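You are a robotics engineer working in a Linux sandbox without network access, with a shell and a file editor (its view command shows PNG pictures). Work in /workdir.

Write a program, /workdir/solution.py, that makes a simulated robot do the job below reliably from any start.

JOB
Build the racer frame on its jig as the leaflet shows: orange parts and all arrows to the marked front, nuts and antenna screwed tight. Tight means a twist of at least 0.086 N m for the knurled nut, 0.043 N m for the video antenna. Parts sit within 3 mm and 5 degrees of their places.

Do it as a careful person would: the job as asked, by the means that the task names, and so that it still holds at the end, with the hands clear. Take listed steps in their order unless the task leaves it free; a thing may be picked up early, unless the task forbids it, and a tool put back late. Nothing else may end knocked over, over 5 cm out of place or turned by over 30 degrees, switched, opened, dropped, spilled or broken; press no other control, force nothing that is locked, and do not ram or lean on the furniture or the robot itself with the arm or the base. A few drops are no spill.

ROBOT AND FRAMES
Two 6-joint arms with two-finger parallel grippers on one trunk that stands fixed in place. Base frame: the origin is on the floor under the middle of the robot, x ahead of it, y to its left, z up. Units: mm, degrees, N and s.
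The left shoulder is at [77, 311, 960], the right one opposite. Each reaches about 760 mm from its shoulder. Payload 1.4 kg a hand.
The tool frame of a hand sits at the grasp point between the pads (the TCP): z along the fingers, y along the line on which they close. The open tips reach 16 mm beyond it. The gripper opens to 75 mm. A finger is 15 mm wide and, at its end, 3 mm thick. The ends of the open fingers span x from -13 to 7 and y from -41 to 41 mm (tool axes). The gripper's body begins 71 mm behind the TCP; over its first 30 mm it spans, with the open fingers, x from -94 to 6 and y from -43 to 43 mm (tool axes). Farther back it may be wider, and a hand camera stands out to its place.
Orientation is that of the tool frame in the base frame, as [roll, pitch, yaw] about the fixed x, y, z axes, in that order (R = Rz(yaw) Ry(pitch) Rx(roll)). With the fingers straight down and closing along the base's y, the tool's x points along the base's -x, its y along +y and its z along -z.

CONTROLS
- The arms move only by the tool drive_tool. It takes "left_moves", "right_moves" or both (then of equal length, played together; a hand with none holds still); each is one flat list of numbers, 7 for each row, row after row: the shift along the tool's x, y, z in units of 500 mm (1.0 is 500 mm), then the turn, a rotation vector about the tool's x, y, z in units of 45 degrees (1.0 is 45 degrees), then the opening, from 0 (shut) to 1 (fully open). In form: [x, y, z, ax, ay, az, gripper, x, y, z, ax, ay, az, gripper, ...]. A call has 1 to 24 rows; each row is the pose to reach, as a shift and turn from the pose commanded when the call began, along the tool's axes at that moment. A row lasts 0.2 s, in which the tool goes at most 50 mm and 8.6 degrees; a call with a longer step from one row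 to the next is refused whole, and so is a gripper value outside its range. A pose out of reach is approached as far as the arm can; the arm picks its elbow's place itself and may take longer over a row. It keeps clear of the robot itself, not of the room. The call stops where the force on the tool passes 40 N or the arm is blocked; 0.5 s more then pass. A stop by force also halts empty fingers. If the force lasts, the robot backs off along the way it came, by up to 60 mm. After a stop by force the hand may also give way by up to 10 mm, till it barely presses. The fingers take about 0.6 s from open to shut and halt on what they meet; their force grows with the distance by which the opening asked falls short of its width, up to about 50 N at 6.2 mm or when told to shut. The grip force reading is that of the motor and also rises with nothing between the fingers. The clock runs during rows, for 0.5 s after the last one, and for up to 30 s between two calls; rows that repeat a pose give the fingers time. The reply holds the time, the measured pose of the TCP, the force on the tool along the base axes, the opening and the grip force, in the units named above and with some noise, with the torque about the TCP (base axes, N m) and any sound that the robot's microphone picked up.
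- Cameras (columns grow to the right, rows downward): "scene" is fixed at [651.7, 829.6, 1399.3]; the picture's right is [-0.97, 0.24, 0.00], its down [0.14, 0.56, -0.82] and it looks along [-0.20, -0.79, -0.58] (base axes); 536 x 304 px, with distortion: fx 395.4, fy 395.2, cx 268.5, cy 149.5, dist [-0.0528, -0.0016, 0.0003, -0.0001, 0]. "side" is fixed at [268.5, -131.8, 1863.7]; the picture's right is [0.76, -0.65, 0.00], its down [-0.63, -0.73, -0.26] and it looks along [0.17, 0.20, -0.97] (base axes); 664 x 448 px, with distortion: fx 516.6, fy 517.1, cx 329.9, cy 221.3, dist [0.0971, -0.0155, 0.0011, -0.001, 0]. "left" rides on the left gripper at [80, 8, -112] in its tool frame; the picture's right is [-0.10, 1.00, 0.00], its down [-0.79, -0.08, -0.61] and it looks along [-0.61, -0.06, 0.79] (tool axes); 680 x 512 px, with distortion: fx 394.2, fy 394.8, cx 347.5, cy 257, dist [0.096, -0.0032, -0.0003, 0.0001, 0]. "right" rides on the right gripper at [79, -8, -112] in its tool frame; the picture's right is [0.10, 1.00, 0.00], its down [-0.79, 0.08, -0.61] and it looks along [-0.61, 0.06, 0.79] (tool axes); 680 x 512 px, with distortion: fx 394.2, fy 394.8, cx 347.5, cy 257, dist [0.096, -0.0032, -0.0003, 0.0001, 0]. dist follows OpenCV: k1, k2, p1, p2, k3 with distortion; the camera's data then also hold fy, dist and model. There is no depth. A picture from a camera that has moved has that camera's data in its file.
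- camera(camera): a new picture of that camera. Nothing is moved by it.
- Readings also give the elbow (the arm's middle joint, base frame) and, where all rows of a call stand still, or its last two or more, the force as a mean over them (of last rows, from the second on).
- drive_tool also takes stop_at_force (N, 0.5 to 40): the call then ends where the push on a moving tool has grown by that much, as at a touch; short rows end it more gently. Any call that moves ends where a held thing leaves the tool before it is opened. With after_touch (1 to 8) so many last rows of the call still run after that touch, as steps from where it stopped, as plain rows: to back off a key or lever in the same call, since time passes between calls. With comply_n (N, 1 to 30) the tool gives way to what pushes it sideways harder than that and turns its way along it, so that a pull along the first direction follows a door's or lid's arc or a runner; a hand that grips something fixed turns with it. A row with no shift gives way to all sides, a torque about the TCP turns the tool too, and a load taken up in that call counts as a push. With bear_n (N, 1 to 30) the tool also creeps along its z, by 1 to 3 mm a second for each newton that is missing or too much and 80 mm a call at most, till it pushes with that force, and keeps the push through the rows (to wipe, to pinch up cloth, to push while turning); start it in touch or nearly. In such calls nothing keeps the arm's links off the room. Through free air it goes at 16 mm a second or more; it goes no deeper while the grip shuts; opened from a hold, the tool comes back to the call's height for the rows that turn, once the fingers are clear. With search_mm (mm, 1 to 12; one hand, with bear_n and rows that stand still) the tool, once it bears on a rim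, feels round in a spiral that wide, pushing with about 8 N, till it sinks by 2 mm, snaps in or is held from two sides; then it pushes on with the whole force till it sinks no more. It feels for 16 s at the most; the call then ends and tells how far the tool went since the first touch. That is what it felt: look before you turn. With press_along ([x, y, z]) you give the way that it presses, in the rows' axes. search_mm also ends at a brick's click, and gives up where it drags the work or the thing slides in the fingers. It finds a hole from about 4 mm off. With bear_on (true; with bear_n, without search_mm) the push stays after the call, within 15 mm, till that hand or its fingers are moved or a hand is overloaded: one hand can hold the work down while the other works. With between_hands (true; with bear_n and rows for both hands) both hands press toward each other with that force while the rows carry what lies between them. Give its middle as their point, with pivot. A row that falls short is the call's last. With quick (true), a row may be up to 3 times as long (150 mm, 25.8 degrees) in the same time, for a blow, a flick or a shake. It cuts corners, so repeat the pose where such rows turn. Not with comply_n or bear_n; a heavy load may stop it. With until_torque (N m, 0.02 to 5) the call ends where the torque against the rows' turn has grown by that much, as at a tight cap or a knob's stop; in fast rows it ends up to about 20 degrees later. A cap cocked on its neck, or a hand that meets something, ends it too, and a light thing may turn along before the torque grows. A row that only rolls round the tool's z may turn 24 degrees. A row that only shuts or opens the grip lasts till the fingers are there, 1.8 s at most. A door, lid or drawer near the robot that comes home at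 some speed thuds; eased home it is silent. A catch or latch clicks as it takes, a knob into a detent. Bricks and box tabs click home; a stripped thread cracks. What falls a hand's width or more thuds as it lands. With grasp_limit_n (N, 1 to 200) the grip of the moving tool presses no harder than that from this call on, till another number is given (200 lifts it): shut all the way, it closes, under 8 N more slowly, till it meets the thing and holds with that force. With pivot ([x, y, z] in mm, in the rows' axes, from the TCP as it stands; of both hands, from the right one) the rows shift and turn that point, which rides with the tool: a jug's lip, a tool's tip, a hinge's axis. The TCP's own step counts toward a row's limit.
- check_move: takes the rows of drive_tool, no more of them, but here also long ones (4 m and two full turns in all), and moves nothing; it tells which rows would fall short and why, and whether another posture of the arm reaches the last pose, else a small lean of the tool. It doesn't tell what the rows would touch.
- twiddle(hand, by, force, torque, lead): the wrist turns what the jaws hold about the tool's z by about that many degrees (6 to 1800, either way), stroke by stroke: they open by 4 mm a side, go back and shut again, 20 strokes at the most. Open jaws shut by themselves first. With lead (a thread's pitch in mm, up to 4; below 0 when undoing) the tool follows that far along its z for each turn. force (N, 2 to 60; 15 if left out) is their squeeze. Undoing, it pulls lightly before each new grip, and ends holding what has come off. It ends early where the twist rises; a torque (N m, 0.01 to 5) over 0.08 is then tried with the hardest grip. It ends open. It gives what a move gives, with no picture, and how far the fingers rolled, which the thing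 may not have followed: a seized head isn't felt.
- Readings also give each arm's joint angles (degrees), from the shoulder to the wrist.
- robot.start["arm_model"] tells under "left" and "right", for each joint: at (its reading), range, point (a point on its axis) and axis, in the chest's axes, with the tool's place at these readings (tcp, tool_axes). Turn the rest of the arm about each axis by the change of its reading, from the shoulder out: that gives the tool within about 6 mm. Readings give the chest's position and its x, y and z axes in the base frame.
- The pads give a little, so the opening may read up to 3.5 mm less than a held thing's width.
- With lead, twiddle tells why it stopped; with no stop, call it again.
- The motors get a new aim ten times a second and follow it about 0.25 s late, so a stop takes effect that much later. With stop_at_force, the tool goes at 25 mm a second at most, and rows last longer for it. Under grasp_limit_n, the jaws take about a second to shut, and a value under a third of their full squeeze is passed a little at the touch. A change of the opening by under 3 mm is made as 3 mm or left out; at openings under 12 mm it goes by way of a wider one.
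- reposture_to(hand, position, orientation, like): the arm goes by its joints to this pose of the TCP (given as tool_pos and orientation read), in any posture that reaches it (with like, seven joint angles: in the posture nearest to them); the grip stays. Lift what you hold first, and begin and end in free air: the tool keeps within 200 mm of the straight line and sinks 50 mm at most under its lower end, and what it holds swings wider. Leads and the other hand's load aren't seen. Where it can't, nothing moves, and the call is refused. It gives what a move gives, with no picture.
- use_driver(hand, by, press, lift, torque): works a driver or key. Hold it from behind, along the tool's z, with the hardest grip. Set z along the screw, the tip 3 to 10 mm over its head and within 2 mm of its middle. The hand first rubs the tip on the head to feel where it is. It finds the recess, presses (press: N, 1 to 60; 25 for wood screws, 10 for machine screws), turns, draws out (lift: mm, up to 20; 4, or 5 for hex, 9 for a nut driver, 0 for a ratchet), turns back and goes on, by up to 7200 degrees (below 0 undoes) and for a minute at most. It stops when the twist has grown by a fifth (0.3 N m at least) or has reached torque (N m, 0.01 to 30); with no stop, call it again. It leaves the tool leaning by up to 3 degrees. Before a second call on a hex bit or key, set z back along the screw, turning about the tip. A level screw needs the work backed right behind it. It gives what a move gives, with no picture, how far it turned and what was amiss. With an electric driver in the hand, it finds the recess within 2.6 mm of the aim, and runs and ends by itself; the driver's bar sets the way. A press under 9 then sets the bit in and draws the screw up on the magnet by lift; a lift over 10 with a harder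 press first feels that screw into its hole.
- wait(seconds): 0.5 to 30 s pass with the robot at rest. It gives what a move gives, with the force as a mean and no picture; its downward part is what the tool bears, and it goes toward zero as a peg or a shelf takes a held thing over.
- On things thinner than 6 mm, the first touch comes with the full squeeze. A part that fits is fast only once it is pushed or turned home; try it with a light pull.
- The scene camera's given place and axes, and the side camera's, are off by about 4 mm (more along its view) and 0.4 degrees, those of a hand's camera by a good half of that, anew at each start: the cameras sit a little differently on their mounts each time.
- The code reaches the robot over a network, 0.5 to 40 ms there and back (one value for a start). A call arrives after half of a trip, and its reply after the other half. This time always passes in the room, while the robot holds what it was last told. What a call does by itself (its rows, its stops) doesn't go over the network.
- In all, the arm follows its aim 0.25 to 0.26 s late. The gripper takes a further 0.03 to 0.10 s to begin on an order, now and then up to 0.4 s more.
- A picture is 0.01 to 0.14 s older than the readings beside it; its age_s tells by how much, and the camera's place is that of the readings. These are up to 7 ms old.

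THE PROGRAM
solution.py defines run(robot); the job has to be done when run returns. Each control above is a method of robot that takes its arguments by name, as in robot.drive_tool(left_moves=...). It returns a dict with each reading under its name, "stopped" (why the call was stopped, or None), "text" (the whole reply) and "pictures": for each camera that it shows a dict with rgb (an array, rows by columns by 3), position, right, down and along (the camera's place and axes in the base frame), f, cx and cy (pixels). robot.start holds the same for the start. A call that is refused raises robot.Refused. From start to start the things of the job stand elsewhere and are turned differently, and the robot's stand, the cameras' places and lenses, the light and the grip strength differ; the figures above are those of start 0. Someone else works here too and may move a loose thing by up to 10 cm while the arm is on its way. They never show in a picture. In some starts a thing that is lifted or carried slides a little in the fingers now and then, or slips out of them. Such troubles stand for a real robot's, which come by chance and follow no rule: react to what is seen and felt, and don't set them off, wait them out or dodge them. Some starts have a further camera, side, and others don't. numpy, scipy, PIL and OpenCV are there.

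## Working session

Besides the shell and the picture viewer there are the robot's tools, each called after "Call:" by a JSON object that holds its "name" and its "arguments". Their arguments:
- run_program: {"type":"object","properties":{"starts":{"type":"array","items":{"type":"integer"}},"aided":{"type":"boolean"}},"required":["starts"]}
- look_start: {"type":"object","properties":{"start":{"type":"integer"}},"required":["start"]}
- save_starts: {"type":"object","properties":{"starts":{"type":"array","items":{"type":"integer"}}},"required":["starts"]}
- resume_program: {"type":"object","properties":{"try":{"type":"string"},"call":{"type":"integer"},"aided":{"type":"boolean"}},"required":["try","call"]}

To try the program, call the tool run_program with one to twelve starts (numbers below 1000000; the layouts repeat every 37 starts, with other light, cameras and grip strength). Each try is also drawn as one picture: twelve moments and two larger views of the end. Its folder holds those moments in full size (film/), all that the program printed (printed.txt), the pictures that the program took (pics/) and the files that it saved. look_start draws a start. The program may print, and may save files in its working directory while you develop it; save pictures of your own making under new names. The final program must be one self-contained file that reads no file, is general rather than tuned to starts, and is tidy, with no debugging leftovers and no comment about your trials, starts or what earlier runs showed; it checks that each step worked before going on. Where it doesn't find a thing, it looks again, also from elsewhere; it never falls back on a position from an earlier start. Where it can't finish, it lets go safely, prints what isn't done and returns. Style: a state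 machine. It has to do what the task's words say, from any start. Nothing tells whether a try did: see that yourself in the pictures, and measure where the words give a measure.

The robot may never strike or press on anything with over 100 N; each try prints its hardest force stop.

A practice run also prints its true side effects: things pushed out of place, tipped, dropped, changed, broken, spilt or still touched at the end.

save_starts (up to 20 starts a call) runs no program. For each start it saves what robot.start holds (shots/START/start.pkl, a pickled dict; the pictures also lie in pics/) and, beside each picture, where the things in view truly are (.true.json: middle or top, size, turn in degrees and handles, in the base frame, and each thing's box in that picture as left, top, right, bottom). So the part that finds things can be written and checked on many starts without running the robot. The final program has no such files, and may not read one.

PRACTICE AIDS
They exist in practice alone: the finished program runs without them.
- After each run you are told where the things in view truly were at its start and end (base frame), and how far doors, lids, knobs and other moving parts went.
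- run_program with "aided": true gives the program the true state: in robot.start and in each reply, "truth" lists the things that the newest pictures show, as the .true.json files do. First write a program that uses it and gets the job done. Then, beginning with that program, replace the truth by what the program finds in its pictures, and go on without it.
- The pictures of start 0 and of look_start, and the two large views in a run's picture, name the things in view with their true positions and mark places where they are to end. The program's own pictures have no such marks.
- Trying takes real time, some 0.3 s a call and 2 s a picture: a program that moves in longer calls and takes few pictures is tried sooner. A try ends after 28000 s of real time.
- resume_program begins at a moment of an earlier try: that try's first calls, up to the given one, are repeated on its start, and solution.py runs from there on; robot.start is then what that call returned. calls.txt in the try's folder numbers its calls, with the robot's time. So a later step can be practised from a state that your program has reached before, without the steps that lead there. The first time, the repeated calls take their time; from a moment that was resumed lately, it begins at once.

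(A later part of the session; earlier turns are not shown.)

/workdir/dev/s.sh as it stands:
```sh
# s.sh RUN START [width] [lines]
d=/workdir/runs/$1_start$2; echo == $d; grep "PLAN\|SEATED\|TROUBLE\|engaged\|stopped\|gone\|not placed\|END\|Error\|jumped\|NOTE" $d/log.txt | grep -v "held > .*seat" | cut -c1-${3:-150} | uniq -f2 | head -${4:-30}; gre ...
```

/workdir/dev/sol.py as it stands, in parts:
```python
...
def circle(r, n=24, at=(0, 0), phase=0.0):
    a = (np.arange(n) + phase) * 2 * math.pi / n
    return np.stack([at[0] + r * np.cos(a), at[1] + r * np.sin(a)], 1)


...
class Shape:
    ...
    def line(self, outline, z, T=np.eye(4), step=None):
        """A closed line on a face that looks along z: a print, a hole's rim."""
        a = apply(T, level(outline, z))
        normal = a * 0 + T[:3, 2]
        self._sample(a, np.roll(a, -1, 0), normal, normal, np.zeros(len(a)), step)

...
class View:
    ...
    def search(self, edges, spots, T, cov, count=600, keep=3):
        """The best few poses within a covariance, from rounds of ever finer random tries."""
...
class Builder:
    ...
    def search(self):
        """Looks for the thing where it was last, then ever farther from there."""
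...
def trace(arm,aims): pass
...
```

View /workdir/view/m.png

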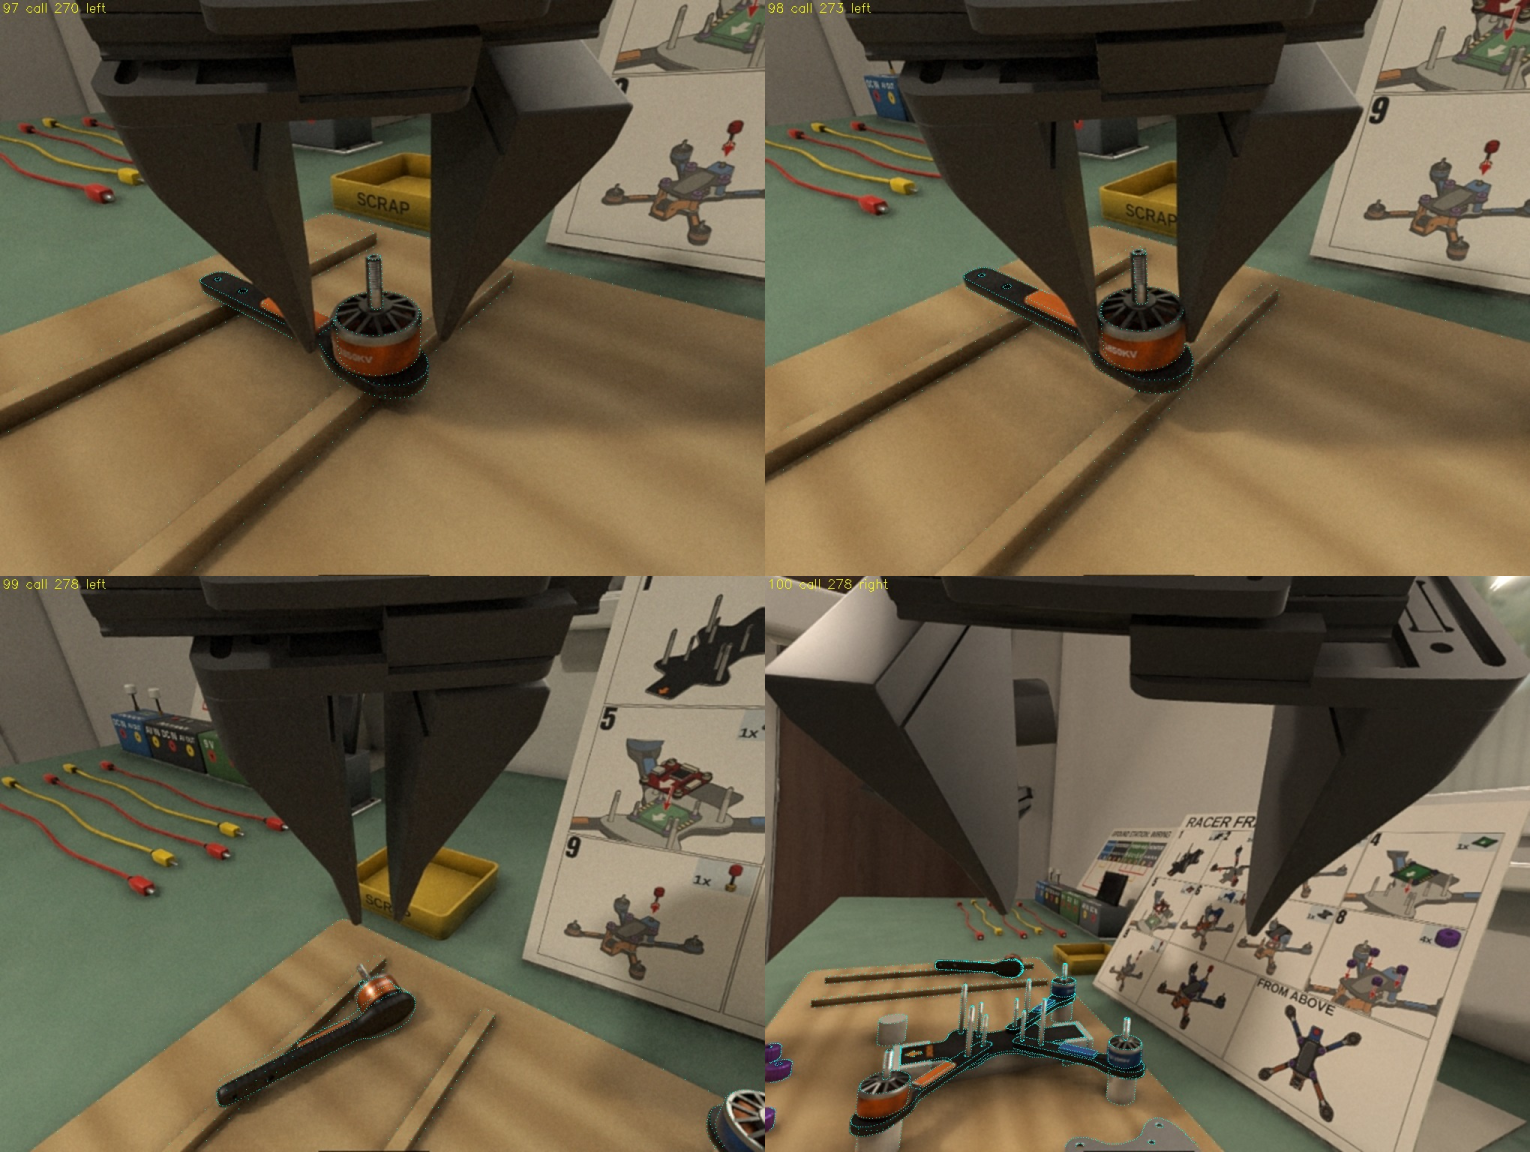

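```bash
cd /workdir && sh dev/s.sh 024 3 140 75 | grep -v "held >" | head -60; for s in 0 31 16 34; do grep -c "not engaged" runs/024_start$s/log.txt; done
```

```text
== /workdir/runs/024_start3
[13 32] PLAN blue motor arm cost 8.3 left G[-6.5 -3.8 23.7] y-60t48 open 39.0 > y-15t48 seat rel 0.0
[55 76] SEATED blue motor arm [-0.02  0.57 -0.74  0.46  0.54  0.54] frame [-0.26  0.05 -0.11 -0.18 -0.11 -0.02] 0.69
[55 76] PLAN blue motor arm cost 7.4 left G[-6.4  1.7 24.4] y-105t42 open 39.0 > y30t42 seat rel 0.0
[73 106]   jumped blue motor arm 0.38 0.64 [ 1.93 -0.81 -0.5  -1.86 -3.73 -1.57]
[104 129] not engaged
[265 245] TROUBLE the blue motor arm does not go onto its pins
[277 262] PLAN blue motor arm cost 2.9 left G[-3.9  3.9 25. ] y-45t37 open 39.0 > y-0t36 seat rel 0.0
[294 286]   REPLY drive_tool stopped in row 12 (left hand): the held thing left the tool; the commanded pose is now the measured one
[294 286] stopped left stopped in row 12 (left hand): the held thing left the tool; the commanded pose is now the measured one [ 31.29  20.0
[294 286] TROUBLE the hand was stopped on its way
[306 298] PLAN blue motor arm cost 15.4 left G[-0.  -8.4 22.8] y-132t-34 open 33.0 > y30t54 @-118,102
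[312 315] PLAN blue motor arm cost 14.8 left G[-0.  -8.4 22.8] y-133t-36 open 33.0 > y30t54 @-118,102
[329 344] PLAN blue motor arm cost 3.6 left G[-3.9  3.9 25. ] y-105t36 open 39.0 > y-0t36 seat rel 0.0
[372 398] SEATED blue motor arm [-0.08 -1.19  0.67 -0.33 -0.17 -0.42] frame [-0.07 -0.62 -0.07 -0.3   0.09  0.06] 0.76
[372 398] PLAN orange motor arm cost 2.3 left G[ 3.2 -3.2 25.4] y45t31 open 39.0 > y0t30 seat rel 0.0
[397 434] not engaged
[476 491]   jumped orange motor arm 0.57 0.70 [ 0.78  0.6   1.17 -5.94 -0.03 -1.17]
[480 495] SEATED orange motor arm [ 0.25 -0.13  0.72  0.84 -0.88 -0.24] frame [ 0.06 -0.07 -0.08  0.06  0.05  0.04] 0.72
[480 495] PLAN orange motor arm cost 1.2 left G[-37.7  -0.   13.6] y90t18 open 25.4 > y-45t18 seat rel 0.0
[538 554]   jumped orange motor arm 0.48 0.59 [ 1.57 -0.25  2.87 -0.45  3.19  0.34]
[542 558] SEATED orange motor arm [-0.18  0.66  0.51 -0.41 -0.31 -0.14] frame [ 0.16 -0.36 -0.05  0.13 -0.01 -0.06] 0.72
[542 558] PLAN arm clamp cost 3.0 right G[-3.2  0.  16.6] y-0t30 open 55 > y-0t30 seat rel 0.0
[590 608] SEATED arm clamp [-0.13 -0.29  0.05  0.09  0.05  0.1 ] frame [ 0.24  0.24  0.14  0.12  0.03 -0.06] 0.84
[590 608] PLAN speed controller cost 3.0 right G[-3.6  0.  18.1] y90t30 open 53 > y-0t30 seat rel 4.0
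[620 644] not engaged
[656 672] SEATED speed controller [ 0.05  0.16  0.17 -0.49  0.24 -0.23] frame [ 0.46  0.01 -0.06  0.14 -0.04 -0.01] 0.78
[656 672] PLAN flight controller cost 3.0 right G[-0.  -5.3 15.5] y90t36 open 51 > y90t36 seat rel 1.5
[696 716] not engaged
[787 788] TROUBLE the flight controller does not go onto its pins
[814 808] not engaged
[841 829] SEATED flight controller [-0.21 -0.22 -0.14  0.    0.11  0.11] frame [-0.53  0.04 -0.17 -0.12 -0.1  -0.06] 0.70
[841 829] PLAN tail mount cost 18.8 right G[ -3.5 -34.1  20. ] y-25t0 open 23.7 > y81t-0 @-111,-294
[859 870] PLAN tail mount cost 8.7 right G[ -3.3 -33.8  30.9] y-99t-48 open 23.7 > y60t42 seat rel 0.0
[896 916] SEATED tail mount [ 0.16 -0.12  0.43 -0.    0.2  -0.61] frame [-0.12  0.03 -0.13 -0.23 -0.04 -0.17] 0.77
[896 916] PLAN camera cage cost 6.6 right G[ -0.6 -27.7  31. ] y-25t-12 open 23.7 > y150t-12 seat rel 1.5
[939 970] not engaged
[960 989]   jumped bottom plate 0.44 0.59 [-3.39  0.56  0.08  1.61  4.48  1.68]
[960 989] SEATED camera cage [ 1.81  0.64 -2.11 -1.44 -3.53 -1.5 ] frame [-3.64  1.47  0.36  1.7   4.59  1.21] 0.78
[960 989] TROUBLE the camera cage does not sit on its pins
[963 993] PLAN camera cage cost 1.1 left G[-32.7   0.   28.2] y-0t29 open 41.0 > y1t25 seat rel 0.0
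[967 1004]   jumped bottom plate 0.44 0.58 [ 4.32 -0.66 -0.99 -0.59 -5.18 -0.09]
[967 1004]   jumped orange motor arm 0.29 0.68 [ 2.16 -3.97 11.13  1.38 -7.02 -2.27]
[967 1004]   jumped speed controller 0.35 0.56 [ 4.83 -1.72  5.08 -0.54  6.5  -0.6 ]
[987 1027]   jumped flight controller 0.36 0.73 [-0.1  -2.76  0.53 -0.07 -3.62 -0.96]
[1014 1048] SEATED camera cage [-0.18 -0.22  0.88 -0.03 -0.25  0.13] frame [ 0.28 -0.03  0.11 -0.05 -0.03  0.22] 0.72
[1014 1048] PLAN top plate cost 2.1 right G[-4.3  0.  12.4] y0t30 open 55 > y0t30 seat rel 0.0
[1048 1091] not engaged
[1063 1104] SEATED top plate [-0.06 -0.22 -0.02  0.11 -0.17  0.26] frame [ 0.33 -0.18  0.09  0.03 -0.07  0.03] 0.77
[1063 1104] PLAN knurled nut cost 3.2 left G[-5.3  0.  18.2] y-107t36 open 28 > y15t36 seat rel 4.3
[1097 1160] SEATED knurled nut [ 0.22 -0.21  3.76 -0.25  0.03  0.04] frame [-0.22 -0.02 -0.03  0.16 -0.08  0.05] 0.92
[1097 1160] NOTE sweep right y-30t48 -30 -140
[1101 1176] stopped right None [-110.15   86.69   10.82    0.02    0.36   -0.73]
[1101 1176] TROUBLE the hand was stopped on its way
[1107 1183] SEATED knurled nut [-0.23 -0.38  3.78 -0.33  0.05  0.04] frame [-0.4   0.13 -0.2   0.1  -0.57  0.24] 0.92
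[1107 1183] NOTE sweep right y-30t48 -30 -140
[1109 1192] stopped right None [-246.12   21.69  117.3     0.09    0.27   -0.71]
[1109 1192] TROUBLE the hand was stopped on its way
[1110 1192]   camera not placed right
[1112 1198] SEATED knurled nut [-0.58 -0.36  3.86 -0.43  0.02  0.06] frame [-0.3   0.24 -0.35 -0.17 -0.71  0.13] 0.87
18
24
7
8
```

```bash
cd /workdir && cat > dev/g.sh <<'EOF'
# g.sh RUN START from to [width] [pattern]
awk -F'[][ ]' -v a=$3 -v b=$4 '$2>=a && $2<=b' /workdir/runs/$1_start$2/log.txt | grep "${6:-gauge\|engaged\|off\|film}" | cut -c1-${5:-150} | sed 's/  */ /g'
EOF
sh dev/g.sh 024 3 73 135 150 | awk '/film/{printf "%s ",$NF;next}{print}' | head -90
```

```text
28 29 [73 106] gauge 42.50 [-2.88 3.15 4.79] worst 4.27 frame [ 0. 0.13 0.01 -0.05 0. 0.01] True
[74 108] off [-9.42 2.73 -4.88] [ 0.16 0.88 -0.08] worst 9.82 trim [-0.8 -0.31 -1.83 -0.07 0.14 0.1 ] F [ 2.1 -0.7 0.9]
[75 109] off [-7.73 2.29 -2.09] [-0.15 -0.07 -0.18] worst 8.09 trim [ 0.59 0.14 1.14 -0.17 -0.38 0.14] F [-3. 1.2 -0.2]
[76 110] off [-7.18 2.53 -1.31] [-0.07 -0.26 0.12] worst 7.63 trim [ 1.34 0.71 1.8 -0.07 -0.34 0.25] F [ 1.9 -0.6 -0.4]
[77 111] off [-7.25 3.66 -0.69] [ 0.01 0.13 -0.01] worst 8.12 trim [ 1.33 1.21 1.59 -0.03 -0.19 0.18] F [-0.8 0.3 0.3]
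[78 112] off [-7.25 3.65 -0.49] [ 0.01 0.13 -0.01] worst 8.12 trim [ 1.02 1.1 1.59 -0.04 -0.27 0.19] F [-0.7 0.2 -0.4]
30 31 [80 112] gauge 42.50 [-9.09 3.3 2.69] worst 9.67 frame [ 0.05 -0.01 0. -0.05 0.02 -0.04] True
[80 112] gauge 42.50 [-9.09 3.3 2.69] worst 9.67 frame [0. 0. 0. 0. 0. 0.] True
[81 114] off [-8.43 3.62 -0.89] [0.07 0.11 0.11] worst 9.19 trim [ 1.04 0.85 1.59 -0.05 -0.35 0.2 ] F [ 1. -0.1 -1.3]
[82 115] off [-8.43 3.72 -0.89] [0.07 0.11 0.11] worst 9.24 trim [ 1.86 0.59 1.26 -0.09 -0.42 0.13] F [-0.3 0.2 -0.3]
[83 116] off [-6.51 3.19 -3.13] [-0.06 0.04 -0. ] worst 7.25 trim [ 2.49 0.35 0.89 -0.13 -0.48 0.06] F [0.5 0. 0.2]
[84 117] off [-6.61 3.29 -2.73] [-0.06 0.04 -0. ] worst 7.38 trim [ 1.62 0.56 2.11 -0.1 -0.51 0.06] F [ 1.9 -1.1 -0.5]
[85 118] off [-7.24 3.61 -2.8 ] [0.03 0.2 0.01] worst 8.09 trim [ 1.25 0.51 3.14 -0.07 -0.54 0.06] F [ 1.1 -0.8 -0.7]
32 33 [87 118] gauge 42.50 [-7.59 3.19 0.23] worst 8.23 frame [-0. 0.01 0. -0.04 0.02 -0.01] True
[87 118] gauge 42.50 [-7.59 3.19 0.23] worst 8.23 frame [-0. 0.01 0. -0.04 0.02 -0.01] True
[88 119] off [-6.79 2.75 -0.86] [-0.13 -0.25 -0.19] worst 7.35 trim [ 1.38 0.21 4.26 -0.09 -0.66 0.06] F [-1. 0.1 -1.4]
[89 120] off [-8.09 2.38 -1.14] [ 0. -0.17 -0.07] worst 8.45 trim [ 1.48 0.46 3.91 -0.01 -0.52 0.17] F [ 0.6 -0.5 -0.7]
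[90 121] off [-7.64 3.27 -1.57] [ 0.07 -0.14 0.09] worst 8.32 trim [ 2.09 1.14 3.62 -0.02 -0.43 0.21] F [ 0.4 -0.3 0.4]
[91 122] off [-7.64 3.27 -1.47] [ 0.07 -0.14 0.09] worst 8.32 trim [ 2.1 1.27 3.53 -0.06 -0.35 0.16] F [-0.2 0.4 0.3]
[92 123] off [-7.46 4.68 -1.77] [ 0.28 0.55 -0.07] worst 8.82 trim [ 2.07 1.42 3.36 -0.11 -0.28 0.11] F [ 1.6 -1. -0.9]
34 35 [94 123] gauge 42.50 [-7.77 4.27 2.08] worst 8.87 frame [ 0.05 0.02 0.04 -0.13 0.18 0.01] True
[94 123] gauge 42.50 [-7.77 4.27 2.08] worst 8.87 frame [0. 0. 0. 0. 0. 0.] True
[95 124] off [-8.33 4.13 -3.55] [0.17 0.16 0.23] worst 9.33 trim [ 1.61 0.74 3.7 -0.28 -0.61 0.15] F [-1.1 -0.1 -1.5]
[96 125] off [-5.72 2.75 1.02] [-0.07 -0.42 0.19] worst 6.38 trim [ 2.84 -0.13 5.27 -0.38 -0.71 0.01] F [0.3 0. 0.2]
[97 126] off [-6.77 3.04 -0.59] [-0.33 -0.12 0.12] worst 7.44 trim [ 1.75 0.21 3.28 -0.34 -0.47 -0.1 ] F [-2.3 0.8 -0.4]
[98 127] off [-7.51 3.45 -1.61] [-0.05 -0.07 -0.19] worst 8.29 trim [ 1.68 0.13 3.28 -0.14 -0.4 -0.17] F [ 0.8 -0.3 0.4]
[99 128] off [-7.63 3.44 -1.8 ] [-0.1 0.01 -0.2 ] worst 8.40 trim [ 1.67 0.16 3.39 -0.12 -0.37 -0.06] F [0.3 0.2 0.5]
36 37 [101 128] gauge 42.50 [-7.51 3.28 1.7 ] worst 8.19 frame [-0. 0.01 -0.03 -0.02 0.01 0.02] True
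[101 128] gauge 42.50 [-7.51 3.28 1.7 ] worst 8.19 frame [0. 0. 0. 0. 0. 0.] True
[102 129] off [-7.69 4.14 0.35] [ 0.13 0.1 -0.21] worst 8.77 trim [ 1.43 0.33 3.79 -0.05 -0.38 0.08] F [ 2.8 -1.9 -1.8]
38 39 [104 129] gauge 42.50 [-8.05 3.76 -2.82] worst 8.88 frame [ 0.15 0.04 -0.02 -0.04 0.08 0.01] True
[104 129] gauge 42.50 [-8.05 3.76 -2.82] worst 8.88 frame [ 0.15 0.04 -0.02 -0.04 0.08 0.01] True
[104 129] not engaged
[105 131] off [-8.97 4.52 -4.74] [ 0.24 0.31 -0.22] worst 10.08 trim [ 1.43 0.33 3.79 -0.05 -0.38 0.08] F [-2.1 0.5 -1.3]
[106 132] off [-8.1 4.23 -0.24] [ 0.08 0.1 -0.29] worst 9.18 trim [ 1.43 0.33 3.79 -0.05 -0.38 0.08] F [-0.4 0.6 -1.1]
[107 133] off [-7.58 3.61 -0.97] [-0.08 0.01 -0.02] worst 8.40 trim [ 1.76 -0.11 3.79 -0.1 -0.45 0.26] F [ 0.3 0.5 -1.2]
[108 134] off [-7. 2.96 0.86] [ 0.03 -0.04 0.14] worst 7.62 trim [ 1.65 -0.2 3.48 -0.06 -0.46 0.27] F [-1.3 0. -0.6]
[109 134] off [-6.22 2.91 0.79] [ 0.01 -0.16 0.09] worst 6.88 trim [ 1.31 0.07 1.79 -0.08 -0.45 0.19] F [-0.5 0. -0.3]
[110 135] off [-6.72 2.93 -1.21] [ 0.01 -0.16 0.08] worst 7.34 trim [ 0.95 0.15 0.22 -0.08 -0.36 0.13] F [-0.3 0. -0.1]
40 41 [112 135] gauge 42.50 [-7.09 3.21 2.85] worst 7.78 frame [ 0.24 0.2 -0.05 0.19 -0.02 0.01] True
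[112 135] gauge 42.50 [-7.09 3.21 2.85] worst 7.78 frame [0. 0. 0. 0. 0. 0.] True
[113 137] off [-7.16 3.12 -1.73] [-0.15 -0.12 0.07] worst 7.82 trim [ 1.2 0.12 0.11 -0.09 -0.27 0.08] F [-0.3 0. -0.3]
[114 138] off [-7.16 3.12 -1.73] [-0.15 -0.12 0.07] worst 7.82 trim [ 1.21 0.15 0.39 -0. -0.2 0.04] F [-0.3 0.7 -0.4]
[115 139] off [-8.38 3.81 -3.89] [ 0.06 0.34 -0.04] worst 9.21 trim [ 0.99 0.28 0.62 0.09 -0.13 -0. ] F [-0.6 0.9 -0.6]
[116 140] off [-7.51 3.24 -1.67] [0.04 0.21 0.01] worst 8.18 trim [ 1.36 0.09 2.5 0.05 -0.34 0.02] F [ 0.1 0.4 -1. ]
[117 141] off [-7.38 3.59 -1.51] [0.06 0.34 0.06] worst 8.22 trim [ 1.23 0.25 2.75 0.02 -0.47 0.01] F [0.1 0.5 0.6]
42 43 [119 141] gauge 42.50 [-7.69 3.62 2.04] worst 8.50 frame [-0.01 0.02 -0.03 -0.1 0.04 -0.01] True
[119 141] gauge 42.50 [-7.69 3.62 2.04] worst 8.50 frame [0. 0. 0. 0. 0. 0.] True
[120 142] off [-6.42 2.98 -2.12] [-0.05 -0.27 0.05] worst 7.09 trim [ 1.44 -0.06 3.04 -0.02 -0.68 -0.02] F [ 0.3 0.2 -0.1]
[121 143] off [-7.69 3.24 -3.24] [-0.03 -0.14 0. ] worst 8.35 trim [ 1.47 -0.12 3.52 0.01 -0.53 -0.05] F [-0.8 0.1 -1. ]
[122 144] off [-7.56 3.7 -0.98] [ 0.05 -0.1 -0.03] worst 8.42 trim [ 1.87 -0.12 4.74 0.02 -0.45 -0.05] F [ 0.6 0.6 -0.7]
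[123 145] off [-7.56 3.7 -0.98] [ 0.05 -0.1 -0.03] worst 8.42 trim [ 1.57 -0.13 4.21 -0.01 -0.39 -0.03] F [ 1.1 0.2 -0.9]
[124 146] off [-7.36 3.19 -0.49] [ 0.05 -0.1 -0.04] worst 8.02 trim [ 1.36 -0.19 3.71 -0.04 -0.34 -0.01] F [-1.6 -0.1 -0.6]
44 45 [126 146] gauge 42.50 [-7.41 3.14 3.13] worst 8.05 frame [-0.03 0.03 -0.01 -0.05 0.02 0.01] True
[126 146] gauge 42.50 [-7.41 3.14 3.13] worst 8.05 frame [0. 0. 0. 0. 0. 0.] True
[127 147] off [-7.57 3.57 -0.26] [ 0.03 -0.05 -0.02] worst 8.37 trim [ 1.05 0.1 3.71 -0.07 -0.28 0.01] F [ 0.4 0.5 -0.7]
[128 148] off [-7.47 3.57 0.24] [ 0.04 -0.04 -0.02] worst 8.28 trim [ 1.02 0.03 3.71 -0.09 -0.26 0.02] F [ 0.9 -0.9 -0.2]
[129 149] off [-7.47 3.57 0.24] [ 0.04 -0.04 -0.02] worst 8.28 trim [ 0.87 -0.01 3.71 -0.12 -0.24 0.03] F [ 0.1 -0.9 -1.2]
[130 150] off [-7.47 3.57 0.14] [ 0.04 -0.04 -0.02] worst 8.28 trim [ 0.76 -0.07 3.71 -0.14 -0.22 0.04] F [ 0.6 -0.2 -0.5]
[131 151] off [-7.57 3.57 0.14] [ 0.03 -0.05 -0.02] worst 8.37 trim [ 0.64 -0.13 3.71 -0.16 -0.2 0.05] F [ 0. -0.1 0.2]
46 47 [133 151] gauge 42.50 [-7.7 3.29 3.45] worst 8.38 frame [-0.01 0.03 -0.02 -0.03 0.01 0. ] True
[133 151] gauge 42.50 [-7.7 3.29 3.45] worst 8.38 frame [0. 0. 0. 0. 0. 0.] True
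[134 152] off [-5.98 2.45 3.09] [-0.04 -0.23 -0.04] worst 6.46 trim [ 0.6 -0.2 2. -0.19 -0.17 0.06] F [-0.7 0.2 0.6]
```

```bash
cd /workdir && cat > dev/eng.py <<'EOF'
import sys,re,glob
for d in sorted(glob.glob(f'/workdir/runs/{sys.argv[1]}')):
    L=open(d+'/log.txt').read().split('\n');name='';g=[];out=[];film=0;ev=[]
    for l in L:
        m=re.match(r'\[(\d+) (\d+)\] +(.*)',l)
        if not m: continue
        c,t,s=int(m[1]),m[2],m[3]
        if s.startswith('film'): film=s[5:]
        if s.startswith('PLAN'): name=s[5:11]+' '+re.search('left|right',s)[0][0]+' '+(re.findall(r'> (y\S+)',s)or[''])[0]
        if s.startswith('gauge'):
            n=[float(x) for x in re.findall(r'-?\d+\.\d*',s)]
            if not g or g[-1][0]!=c: g.append((c,n,s.endswith('True'),film))
        if s.startswith('not eng'):
            f=lambda x:f"({x[1][1]:.1f},{x[1][2]:.1f},{x[1][3]:.1f} w{x[1][4]:.1f}{'' if x[2] else ' UNSEEN'})"
            print(d[-2:],c,'f'+film,name,'lvl',g[-1][1][0],f(g[-2]),'->',f(g[-1]),'tilt',g[-1][1][8:10])
EOF
python3 dev/eng.py '024*' | cut -c1-140
```

```text
t0 43 f15 blue m l y-15t54 lvl 42.5 (-0.2,0.5,1.1 w0.6) -> (0.6,-1.0,-0.0 w1.1) tilt [-0.28, 0.03]
t0 175 f60 blue m l y0t41 lvl 42.5 (-0.6,-0.0,2.7 w0.6) -> (1.8,-1.2,-0.0 w2.1) tilt [0.01, 0.02]
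t0 264 f90 orange l y-15t30 lvl 42.5 (-0.3,-0.3,2.1 w0.4) -> (0.5,-1.5,0.2 w1.6) tilt [0.06, 0.03]
t0 334 f120 orange l y-44t25 lvl 42.5 (0.0,0.5,4.4 w0.6) -> (1.6,-0.5,-0.3 w1.6) tilt [-0.04, -0.02]
t0 400 f146 arm cl r y0t42 lvl 37.5 (-0.1,-0.5,2.1 w0.5) -> (1.3,0.4,2.0 w1.5) tilt [-0.02, 0.05]
t0 427 f156 arm cl r y0t42 lvl 37.5 (0.3,-0.9,2.5 w1.0) -> (1.4,-0.0,1.9 w1.5) tilt [0.05, 0.01]
t0 438 f160 arm cl r y0t42 lvl 37.5 (-0.1,0.6,3.8 w0.7) -> (0.8,1.3,1.2 w1.7) tilt [-0.04, -0.0]
t0 448 f164 arm cl r y0t42 lvl 37.5 (-0.0,0.5,3.6 w0.6) -> (1.1,1.1,1.8 w1.6) tilt [-0.07, 0.04]
t0 571 f214 flight r y0t42 lvl 14.5 (0.5,0.7,-0.6 w0.9) -> (0.5,0.5,-0.5 w0.8) tilt [0.07, 0.13]
t0 616 f234 tail m r y31t41 lvl 35.5 (-0.1,0.1,1.7 w0.2) -> (0.2,1.4,0.7 w1.4) tilt [0.04, -0.05]
t0 686 f264 camera r y0t36 lvl 35.5 (-0.1,-0.1,-0.7 w0.2) -> (-0.2,-0.1,-1.1 w0.3) tilt [-0.13, 0.02]
t0 696 f268 camera r y0t36 lvl 35.5 (0.2,0.2,4.5 w0.3) -> (2.7,2.2,4.3 w3.5) tilt [0.07, 0.0]
t0 711 f276 camera r y0t36 lvl 35.5 (0.8,0.1,0.7 w0.9) -> (0.6,0.4,0.1 w0.7) tilt [-0.14, -0.04]
t0 723 f282 camera r y0t36 lvl 35.5 (-0.4,0.6,3.4 w0.7) -> (0.8,1.6,0.6 w1.8) tilt [0.06, -0.07]
t0 731 f286 camera r y0t36 lvl 35.5 (0.3,0.4,3.8 w0.6) -> (1.0,1.5,1.6 w1.9) tilt [0.01, -0.06]
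t0 851 f332 knurle l y15t41 lvl 9.5 (1.0,-0.1,-1.0 w1.1) -> (0.9,-0.2,-1.1 w0.9) tilt [-0.04, 0.11]
t0 868 f340 knurle l y15t41 lvl 9.5 (0.8,-0.1,-1.0 w0.8) -> (0.8,-0.0,-1.1 w0.8) tilt [0.02, -0.07]
t0 885 f348 knurle l y15t41 lvl 9.5 (-0.1,-0.2,-0.5 w0.2) -> (0.8,-0.8,-0.8 w1.1) tilt [-0.0, 0.04]
11 159 f50 blue m l y-15t42 lvl 42.5 (0.1,-0.1,3.7 w0.1) -> (1.8,-1.0,3.3 w2.0) tilt [-0.14, 0.01]
11 221 f76 orange l y-15t29 lvl 42.5 (0.2,0.6,0.0 w0.7) -> (1.6,0.2,-0.1 w1.6) tilt [-0.05, 0.02]
11 229 f80 orange l y-15t29 lvl 42.5 (0.1,0.3,4.6 w0.3) -> (1.8,-0.9,1.0 w2.0) tilt [0.03, -0.02]
16 219 f89 orange l y-45t14 lvl 42.5 (-0.4,-0.2,3.4 w0.5) -> (0.6,-1.2,0.0 w1.4) tilt [0.08, 0.16]
16 228 f93 orange l y-45t14 lvl 42.5 (-0.4,-0.2,3.0 w0.4) -> (1.2,-1.6,-0.1 w2.0) tilt [-0.03, 0.09]
16 246 f99 orange l y-45t14 lvl 42.5 (-0.5,0.5,2.0 w0.7) -> (1.3,-1.0,1.2 w1.7) tilt [0.03, 0.02]
16 254 f103 orange l y-45t14 lvl 42.5 (0.1,0.1,3.2 w0.2) -> (1.8,-1.4,0.6 w2.3) tilt [-0.04, -0.01]
16 261 f107 orange l y-45t14 lvl 42.5 (0.3,0.0,2.0 w0.3) -> (1.6,-1.2,1.0 w1.9) tilt [-0.03, 0.03]
16 504 f212 camera l y-1t7 lvl 35.5 (-0.4,0.3,2.7 w0.6) -> (1.2,-1.9,2.6 w2.3) tilt [-0.07, -0.11]
16 598 f254 knurle l y-45t18 lvl 9.5 (0.4,0.2,3.3 w0.4) -> (1.7,-1.0,0.5 w1.9) tilt [-0.07, -0.02]
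t3 104 f39 blue m l y31t43 lvl 42.5 (-7.5,3.3,1.7 w8.2) -> (-8.1,3.8,-2.8 w8.9) tilt [-0.04, 0.08]
t3 136 f49 blue m l y31t43 lvl 42.5 (-7.7,3.3,3.5 w8.4) -> (-6.0,2.4,0.6 w6.4) tilt [-0.09, 0.05]
t3 168 f59 blue m l y31t43 lvl 42.5 (-8.7,4.1,1.6 w9.6) -> (-5.3,3.2,0.6 w6.2) tilt [-0.05, 0.04]
t3 200 f69 blue m l y31t43 lvl 42.5 (-7.2,3.0,4.0 w7.8) -> (-8.2,4.0,-4.7 w9.1) tilt [0.11, -0.03]
t3 232 f79 blue m l y31t43 lvl 42.5 (-6.9,2.8,1.8 w7.5) -> (-4.9,1.9,2.1 w5.3) tilt [-0.13, 0.04]
t3 264 f89 blue m l y31t43 lvl 42.5 (-6.3,3.2,2.4 w7.1) -> (-4.3,2.4,0.6 w4.9) tilt [0.11, 0.02]
t3 397 f139 orange l y1t30 lvl 42.5 (0.4,0.2,2.8 w0.5) -> (1.2,-0.7,-0.2 w1.4) tilt [0.04, 0.02]
t3 411 f145 orange l y1t30 lvl 42.5 (0.6,0.3,3.5 w0.6) -> (1.1,-0.6,1.1 w1.2) tilt [-0.04, 0.0]
t3 420 f149 orange l y1t30 lvl 42.5 (-0.1,0.5,3.4 w0.5) -> (1.2,-2.6,2.0 w2.9) tilt [0.02, 0.05]
t3 429 f153 orange l y1t30 lvl 42.5 (-0.3,0.1,3.1 w0.4) -> (1.2,-1.5,1.4 w1.9) tilt [0.14, 0.06]
t3 444 f161 orange l y1t30 lvl 42.5 (0.9,-0.5,0.6 w1.1) -> (2.2,-1.5,0.2 w2.7) tilt [0.25, 0.06]
t3 620 f229 speed  r y-0t29 lvl 22.5 (-0.3,0.2,3.5 w0.4) -> (0.8,0.9,0.2 w1.2) tilt [-0.03, -0.04]
t3 696 f257 flight r y90t37 lvl 14.5 (-0.5,0.4,4.0 w0.6) -> (0.7,0.9,0.9 w1.1) tilt [0.07, 0.07]
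t3 707 f261 flight r y90t37 lvl 14.5 (-0.3,0.0,3.1 w0.4) -> (1.4,1.1,2.4 w1.9) tilt [-0.0, 0.05]
t3 725 f267 flight r y90t37 lvl 14.5 (-0.0,-0.3,3.5 w0.3) -> (2.3,0.8,1.7 w2.5) tilt [-0.03, 0.0]
t3 736 f271 flight r y90t37 lvl 14.5 (0.2,0.1,3.1 w0.4) -> (1.0,1.7,1.4 w2.0) tilt [0.01, -0.0]
t3 761 f281 flight r y90t37 lvl 14.5 (-0.1,-0.6,2.3 w0.6) -> (1.7,0.2,1.6 w1.7) tilt [-0.08, -0.02]
t3 786 f289 flight r y90t37 lvl 14.5 (-0.4,0.0,1.7 w0.4) -> (1.5,1.0,2.4 w1.8) tilt [0.02, 0.0]
t3 814 f301 flight r y90t37 lvl 14.5 (-0.3,-0.3,2.7 w0.5) -> (1.8,0.8,2.6 w2.0) tilt [-0.06, -0.02]
t3 823 f305 flight r y90t37 lvl 14.5 (0.2,-0.6,3.3 w0.6) -> (1.1,-0.3,-0.4 w1.1) tilt [-0.0, 0.03]
t3 939 f349 camera r y148t-13 lvl 35.5 (-0.4,0.3,3.6 w0.6) -> (0.4,1.0,0.2 w1.1) tilt [0.27, 0.1]
t3 1048 f392 top pl r y0t30 lvl 11.5 (-0.2,0.1,2.9 w0.2) -> (1.6,1.5,2.5 w2.3) tilt [0.09, 0.0]
31 70 f29 blue m l y-15t42 lvl 42.5 (-0.1,-0.9,-11.2 w0.9) -> (0.7,-1.2,-13.8 w1.4) tilt [-0.92, -0.2]
31 79 f33 blue m l y-15t42 lvl 42.5 (-0.2,-0.7,-11.1 w0.7) -> (0.7,-1.3,-10.8 w1.5) tilt [-0.91, -0.18]
31 150 f63 blue m l y45t42 lvl 42.5 (0.6,0.9,0.8 w1.1) -> (1.3,1.3,0.5 w1.8) tilt [-0.33, 0.2]
31 167 f71 blue m l y45t42 lvl 42.5 (0.1,-0.0,0.4 w0.1) -> (1.6,0.0,0.1 w1.6) tilt [0.0, 0.02]
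31 239 f99 orange l y0t24 lvl 42.5 (-0.6,0.0,3.4 w0.6) -> (2.1,-1.6,0.3 w2.7) tilt [0.01, 0.04]
31 253 f105 orange l y0t24 lvl 42.5 (-0.5,-0.5,4.2 w0.7) -> (1.4,-0.2,2.1 w1.4) tilt [0.06, 0.02]
31 275 f115 orange l y0t24 lvl 42.5 (0.6,0.2,3.9 w0.7) -> (1.1,-0.4,0.3 w1.2) tilt [0.09, -0.04]
31 340 f143 orange l y-45t19 lvl 42.5 (0.1,-0.4,3.9 w0.4) -> (1.9,-1.3,1.1 w2.2) tilt [-0.08, -0.11]
31 351 f147 orange l y-45t19 lvl 42.5 (-0.5,-0.1,3.9 w0.5) -> (2.1,-1.2,3.1 w2.4) tilt [0.0, -0.01]
31 503 f219 flight r y0t42 lvl 14.5 (0.7,0.6,0.1 w1.0) -> (0.8,0.6,0.1 w1.1) tilt [0.06, 0.07]
31 513 f223 flight r y0t42 lvl 14.5 (0.0,0.0,3.5 w0.1) -> (1.2,1.7,0.8 w2.2) tilt [0.03, 0.04]
31 522 f227 flight r y0t42 lvl 14.5 (-0.7,0.1,4.0 w0.7) -> (0.7,1.7,2.5 w1.8) tilt [-0.0, -0.09]
31 536 f235 flight r y0t42 lvl 14.5 (0.6,0.8,0.3 w1.1) -> (0.8,0.7,0.4 w1.1) tilt [0.15, -0.05]
31 549 f241 flight r y0t42 lvl 14.5 (0.5,0.5,1.1 w0.8) -> (1.1,0.9,0.3 w1.4) tilt [0.02, -0.01]
31 620 f269 tail m r y28t43 lvl 35.5 (0.2,0.2,4.1 w0.3) -> (1.0,0.9,2.9 w1.4) tilt [-0.18, -0.14]
31 637 f277 tail m r y28t43 lvl 35.5 (0.8,-0.2,0.3 w0.9) -> (1.0,-0.2,-0.5 w1.1) tilt [-0.15, 0.16]
31 761 f329 knurle l y15t30 lvl 9.5 (0.2,0.4,3.9 w0.5) -> (1.6,-0.2,0.4 w1.6) tilt [0.02, 0.03]
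31 859 f367 knurle l y-30t43 lvl 9.5 (3.1,-1.3,-0.9 w3.4 UNSEEN) -> (-2.4,-0.7,9.7 w2.5 UNSEEN) tilt [-11.38, 5.98]
31 943 f397 knurle l y64t53 lvl 9.5 (-6.6,0.3,6.4 w6.6 UNSEEN) -> (-6.5,-0.8,5.2 w6.6 UNSEEN) tilt [-0.03, 1.3]
31 975 f407 knurle l y64t53 lvl 9.5 (-2.9,-4.5,6.1 w5.3 UNSEEN) -> (-3.9,-5.1,7.4 w6.4 UNSEEN) tilt [-3.6, 4.67]
31 999 f417 knurle l y64t53 lvl 9.5 (-4.0,-5.3,11.7 w6.6 UNSEEN) -> (-3.6,-4.6,10.4 w5.8 UNSEEN) tilt [-7.09, 5.27]
31 1026 f427 knurle l y64t53 lvl 9.5 (-4.5,-5.1,10.6 w6.8 UNSEEN) -> (-5.0,-5.2,10.5 w7.2 UNSEEN) tilt [-6.57, 5.16]
31 1053 f437 knurle l y64t53 lvl 9.5 (-2.8,-5.3,12.8 w6.0 UNSEEN) -> (-2.5,-0.3,13.1 w2.5 UNSEEN) tilt [-4.53, 7.44]
31 1085 f447 knurle l y64t53 lvl 9.5 (-4.7,-1.9,15.2 w5.0 UNSEEN) -> (-1.3,-0.1,13.3 w1.3 UNSEEN) tilt [-3.08, 6.13]
34 196 f85 orange l y-90t12 lvl 42.5 (-0.4,-0.2,2.9 w0.5) -> (0.7,-1.3,-0.2 w1.5) tilt [0.03, 0.07]
34 206 f89 orange l y-90t12 lvl 42.5 (-0.6,0.1,2.9 w0.6) -> (2.0,-2.3,4.0 w3.0) tilt [-0.07, 0.0]
34 228 f97 orange l y-90t12 lvl 42.5 (-0.2,-0.4,3.7 w0.4) -> (0.9,-1.5,-0.2 w1.8) tilt [0.09, 0.06]
34 237 f101 orange l y-90t12 lvl 42.5 (-0.7,0.1,2.3 w0.7) -> (0.7,-1.0,2.1 w1.2) tilt [0.06, -0.07]
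34 335 f145 speed  r y0t17 lvl 22.5 (0.3,-0.2,2.8 w0.4) -> (1.2,0.5,0.1 w1.4) tilt [0.03, -0.02]
34 346 f151 speed  r y0t17 lvl 22.5 (0.0,0.6,0.6 w0.6) -> (0.9,1.3,-0.2 w1.7) tilt [0.01, -0.01]
34 355 f155 speed  r y0t17 lvl 22.5 (0.0,-0.1,2.7 w0.1) -> (1.6,0.8,0.4 w1.9) tilt [-0.01, 0.03]
34 450 f197 tail m r y-0t12 lvl 35.5 (-0.5,0.6,3.0 w0.8) -> (0.9,2.2,0.8 w2.4) tilt [0.03, 0.04]
```

```bash
cd /workdir && cat > dev/tr.py <<'EOF'
import json,sys,numpy as np
np.set_printoptions(precision=2,suppress=True,linewidth=200,floatmode='fixed',sign=' ')
a,b=int(sys.argv[2]),int(sys.argv[3]);prev=None
for l in open(f'/workdir/runs/{sys.argv[1]}/trace.txt'):
    c,h,aims,read,F,Tq,t,held=json.loads(l);aims=np.degrees(aims);read=np.degrees(read)
    if a<=c<=b and (len(sys.argv)<5 or h[0]==sys.argv[4]):
        print(c,h[0],f'{len(aims)-1:2d} daim',aims[-1]-aims[0],'dread',read-(prev if prev is not None else read),'err',read-aims[-1])
        prev=read
EOF
python3 dev/tr.py 024_start16 208 266 l; cat dev/x_ctl2.py | head -30
```

```text
208 l  2 daim [-0.02  0.04 -0.18  0.07 -0.04  0.04] dread [ 0.00  0.00  0.00  0.00  0.00  0.00] err [-0.01  0.01  0.07  0.01  0.40 -0.05]
209 l  2 daim [ 0.00 -0.12  0.20 -0.10 -0.02  0.07] dread [ 0.00  0.01  0.01 -0.02  0.00  0.00] err [-0.02  0.14 -0.12  0.09  0.42 -0.13]
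212 l  2 daim [ 0.06  0.12 -0.29  0.53 -0.15 -0.06] dread [ 0.17 -0.02 -0.03  0.52 -0.54  0.01] err [ 0.09  0.01  0.14  0.08  0.02 -0.06]
213 l  2 daim [-0.06  0.08 -0.13 -0.03  0.23 -0.01] dread [ 0.01  0.02 -0.03  0.01 -0.00 -0.01] err [ 0.16 -0.05  0.24  0.12 -0.21 -0.06]
214 l  2 daim [-0.06  0.07 -0.11 -0.03  0.23 -0.01] dread [-0.20 -0.03 -0.02 -0.14  0.61  0.11] err [ 0.03 -0.15  0.33  0.02  0.17  0.06]
217 l  1 daim [ 0.04  0.80  0.18 -0.78  0.01  0.01] dread [ 0.03  0.53 -0.02 -0.60 -0.12 -0.03] err [ 0.02 -0.42  0.13  0.20  0.04  0.02]
220 l  2 daim [-0.11 -0.89 -0.98  1.95  0.24 -0.01] dread [-0.07 -0.26 -0.39  1.36 -0.02 -0.05] err [ 0.06  0.21  0.72 -0.39 -0.23 -0.02]
221 l  2 daim [-0.00  0.32  0.33 -0.65  0.00  0.00] dread [-0.01  0.06 -0.43 -0.04  0.05  0.02] err [ 0.06 -0.04 -0.04  0.21 -0.17 -0.00]
222 l  2 daim [ 0.03 -0.05  0.22 -0.11  0.11 -0.02] dread [ 0.03 -0.01  0.31 -0.31  0.02  0.07] err [ 0.06 -0.00  0.05  0.01 -0.27  0.09]
223 l  2 daim [ 0.01 -0.02  0.03  0.06  0.10 -0.06] dread [-0.14  0.03 -0.03  0.16  0.41 -0.06] err [-0.09  0.05 -0.02  0.11  0.04  0.09]
226 l  1 daim [ 0.02  0.61  0.48 -1.08 -0.02 -0.12] dread [ 0.09  0.43  0.11 -0.82 -0.11 -0.27] err [-0.03 -0.13 -0.38  0.38 -0.05 -0.06]
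229 l  2 daim [ 0.06 -0.88 -1.02  2.02 -0.05  0.07] dread [ 0.02 -0.23 -0.32  1.35 -0.01 -0.05] err [-0.06  0.53  0.32 -0.29 -0.00 -0.18]
230 l  2 daim [-0.00  0.32  0.33 -0.65  0.00  0.00] dread [-0.04  0.08  0.02 -0.41  0.05 -0.05] err [-0.11  0.29  0.01 -0.05  0.05 -0.23]
231 l  2 daim [ 0.06 -0.17 -0.01  0.10 -0.10  0.19] dread [ 0.09  0.00 -0.10  0.47  0.05  0.39] err [-0.07  0.46 -0.07  0.32  0.19 -0.03]
232 l  2 daim [-0.00 -0.14  0.00 -0.17 -0.13 -0.04] dread [-0.05 -0.29  0.43 -0.72 -0.28 -0.03] err [-0.12  0.32  0.36 -0.23  0.04 -0.02]
233 l  2 daim [ 0.04  0.01 -0.22  0.24  0.04 -0.04] dread [ 0.04  0.02 -0.06  0.14  0.03  0.06] err [-0.13  0.32  0.52 -0.33  0.03  0.07]
234 l  2 daim [ 0.02  0.01 -0.19  0.16  0.02 -0.07] dread [ 0.13 -0.06 -0.04  0.01 -0.04 -0.13] err [-0.02  0.26  0.67 -0.48 -0.04  0.01]
237 l  2 daim [ 0.14  0.14 -0.30  0.29  0.03  0.11] dread [-0.00  0.02 -0.06  0.04  0.00  0.00] err [-0.15  0.14  0.91 -0.72 -0.07 -0.09]
238 l  2 daim [ 0.07  0.11 -0.18  0.16  0.04  0.05] dread [ 0.04  0.11 -1.21  1.09  0.04  0.15] err [-0.18  0.14 -0.12  0.20 -0.07  0.01]
239 l  2 daim [ 0.04 -0.01  0.63 -0.52  0.01 -0.04] dread [ 0.09 -0.03  0.65 -0.62  0.00  0.01] err [-0.13  0.13 -0.10  0.10 -0.08  0.05]
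240 l  2 daim [-0.02  0.01  0.18 -0.09  0.02 -0.03] dread [ 0.00  0.00  0.00  0.00  0.00  0.00] err [-0.11  0.12 -0.28  0.19 -0.10  0.08]
241 l  2 daim [-0.02  0.01  0.18 -0.09  0.02 -0.03] dread [ 0.02  0.04  0.57 -0.41  0.02 -0.02] err [-0.07  0.14  0.12 -0.13 -0.09  0.09]
244 l  1 daim [-0.04  0.55  0.34 -0.93  0.06 -0.01] dread [-0.03  0.19  0.06 -0.76  0.05  0.04] err [-0.06 -0.22 -0.16  0.04 -0.10  0.14]
247 l  2 daim [-0.01 -0.80 -1.08  1.96  0.01  0.01] dread [-0.14 -0.11 -0.35  1.67  0.03 -0.10] err [-0.19  0.47  0.57 -0.26 -0.09  0.03]
248 l  2 daim [-0.00  0.32  0.34 -0.65  0.00  0.00] dread [ 0.11  0.05 -0.19 -0.26 -0.05 -0.00] err [-0.07  0.21  0.05  0.13 -0.14  0.03]
249 l  2 daim [-0.00 -0.00  0.01 -0.17  0.03  0.03] dread [ 0.06 -0.14  0.14 -0.29 -0.05 -0.05] err [-0.01  0.07  0.17  0.01 -0.22 -0.05]
252 l  1 daim [-0.02  0.56  0.61 -1.15 -0.02 -0.01] dread [-0.05  0.33  0.27 -1.12  0.05  0.06] err [-0.03 -0.17 -0.16  0.05 -0.15  0.02]
255 l  2 daim [ 0.00 -0.87 -0.96  1.84 -0.02  0.05] dread [ 0.03 -0.06 -0.57  1.73  0.05  0.04] err [-0.00  0.65  0.24 -0.06 -0.09  0.01]
256 l  2 daim [-0.00  0.32  0.34 -0.65  0.00  0.00] dread [-0.04  0.12 -0.08 -0.43 -0.06 -0.05] err [-0.04  0.45 -0.18  0.16 -0.15 -0.04]
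259 l  1 daim [-0.05  0.39  0.62 -1.09  0.02 -0.04] dread [-0.06 -0.04  0.42 -0.89  0.03 -0.02] err [-0.06  0.02 -0.38  0.36 -0.14 -0.02]
262 l  2 daim [-0.03 -0.87 -1.04  2.03 -0.02  0.02] dread [ 0.10 -0.25 -0.64  1.60 -0.02 -0.02] err [ 0.08  0.64  0.02 -0.07 -0.13 -0.06]
263 l  2 daim [-0.00  0.31  0.34 -0.65  0.00  0.00] dread [-0.08 -0.07  0.03 -0.35 -0.05 -0.01] err [ 0.00  0.26 -0.30  0.23 -0.19 -0.07]
264 l  2 daim [-0.03  0.03  0.27 -0.22  0.02  0.04] dread [-0.06  0.04  0.55 -0.49  0.03  0.06] err [-0.03  0.27 -0.02 -0.04 -0.18 -0.06]
def run(robot):
    import pickle,os
    st=robot.start;h='right';f=open('log.txt','w');np.set_printoptions(precision=2,suppress=True,linewidth=220,sign=' ',floatmode='fixed')
    S=pose(st['chest position'],np.array(st['chest axes']).T)@shift(60,-300,0)
    cur={'aim':inv(S)@tool_reading(st,h),'q':None}
    def drive(qs,tag,**kw):
        Ts=[forward(q)[0] for q in qs];rows=[]
        for T in Ts:
            d=twist(inv(cur['aim'])@T);rows+=list(d[:3]/500)+list(d[3:]/DEG/45)+[1.0]
        r=robot.drive_tool(right_moves=[float(v) for v in rows],**kw);cur['aim']=Ts[-1];return rep(r,tag)
    def rep(r,tag):
        T=inv(S)@tool_reading(r,h);q=backward(T)[0];qa=backward(cur['aim'])[0]
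        if cur['q'] is not None: print(f'{tag:9}','dq',(q-cur['q'])/DEG,'err',(q-qa)/DEG,'dp',T[:3,3]-cur['T'][:3,3],'perr',T[:3,3]-cur['aim'][:3,3],file=f,flush=True)
        cur['q']=q;cur['T']=T;return q
    def line(a,b,n): return [a+(b-a)*(i+1)/n for i in range(n)]
    q=backward(cur['aim'])[0];s=int(os.getcwd().split('start')[1])
    T0=hand_pose((540,0,-70),-10,28);q0=backward(T0)[0];drive(line(q,q0,22),'go');E=np.eye(6)*DEG
    if s==0:
        for i in range(4): drive([q0],'hold')
        for i in range(2): rep(robot.wait(seconds=1),'wait')
        for j in range(5):
            for a in (.5,1.5,.5,0):
                drive([q0+a*E[j]],f'j{j+1} {a}');drive([q0+a*E[j]],' hold')
    else:
        up=lambda mm:backward(shift(z=mm)@T0)[0]
        for k in range(4):
            for mode in ('v1','v3','j2'):
                drive([up(14),up(8),up(3),q0,q0],'top');drive([q0],' hold')
                drive({'v1':[up(-7)],'v3':line(q0,up(-7),3),'j2':[q0+.75*E[1]]}[mode],mode);drive([backward(cur['aim'])[0]],' hold')
```

```bash
cd /workdir && cat > dev/hy.py <<'EOF'
import json,sys,glob,numpy as np,cv2
D=[]
for f in sorted(glob.glob('/workdir/runs/024*/trace.txt')):
    prev={}
    for l in open(f):
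        c,h,aims,read,F,Tq,t,held=json.loads(l);aims=np.degrees(aims);read=np.degrees(read)
        if h in prev and len(aims)<=4 and np.abs(aims[-1]-aims[0]).max()<3 and np.abs(aims[0]-prev[h][1]).max()<1e-3:
            D.append(np.r_[aims[-1]-prev[h][0],read-prev[h][0],aims[-1]-aims[0],int(f.split('start')[1].split('/')[0]),h=='left',len(aims)-1,aims[-1]])
        prev[h]=read,aims[-1]
D=np.array(D);np.save('/tmp/hy.npy',D);print(len(D))
im=np.full((1000,1500,3),255,np.uint8);cols={0:(0,0,255),3:(0,160,0),16:(255,0,0),31:(200,0,200),34:(0,150,200),11:(0,0,0),2:(0,0,0),10:(0,0,0)}
for j in range(6):
    ox,oy=250+500*(j%3),250+500*(j//3);k=140
    cv2.line(im,(ox-240,oy),(ox+240,oy),(180,)*3);cv2.line(im,(ox,oy-240),(ox,oy+240),(180,)*3);cv2.line(im,(ox-240,oy+240),(ox+240,oy-240),(180,)*3)
    for t in(-1,-.5,.5,1): cv2.line(im,(int(ox+t*k),oy-240),(int(ox+t*k),oy+240),(220,)*3)
    for r in D:
        if abs(r[j])<1.7 and abs(r[6+j])<1.7: cv2.circle(im,(int(ox+r[j]*k),int(oy-r[6+j]*k)),1,cols[int(r[18])],-1)
cv2.imwrite('/workdir/view/m.png',im)
EOF
python3 dev/hy.py
```

```text
1955
```

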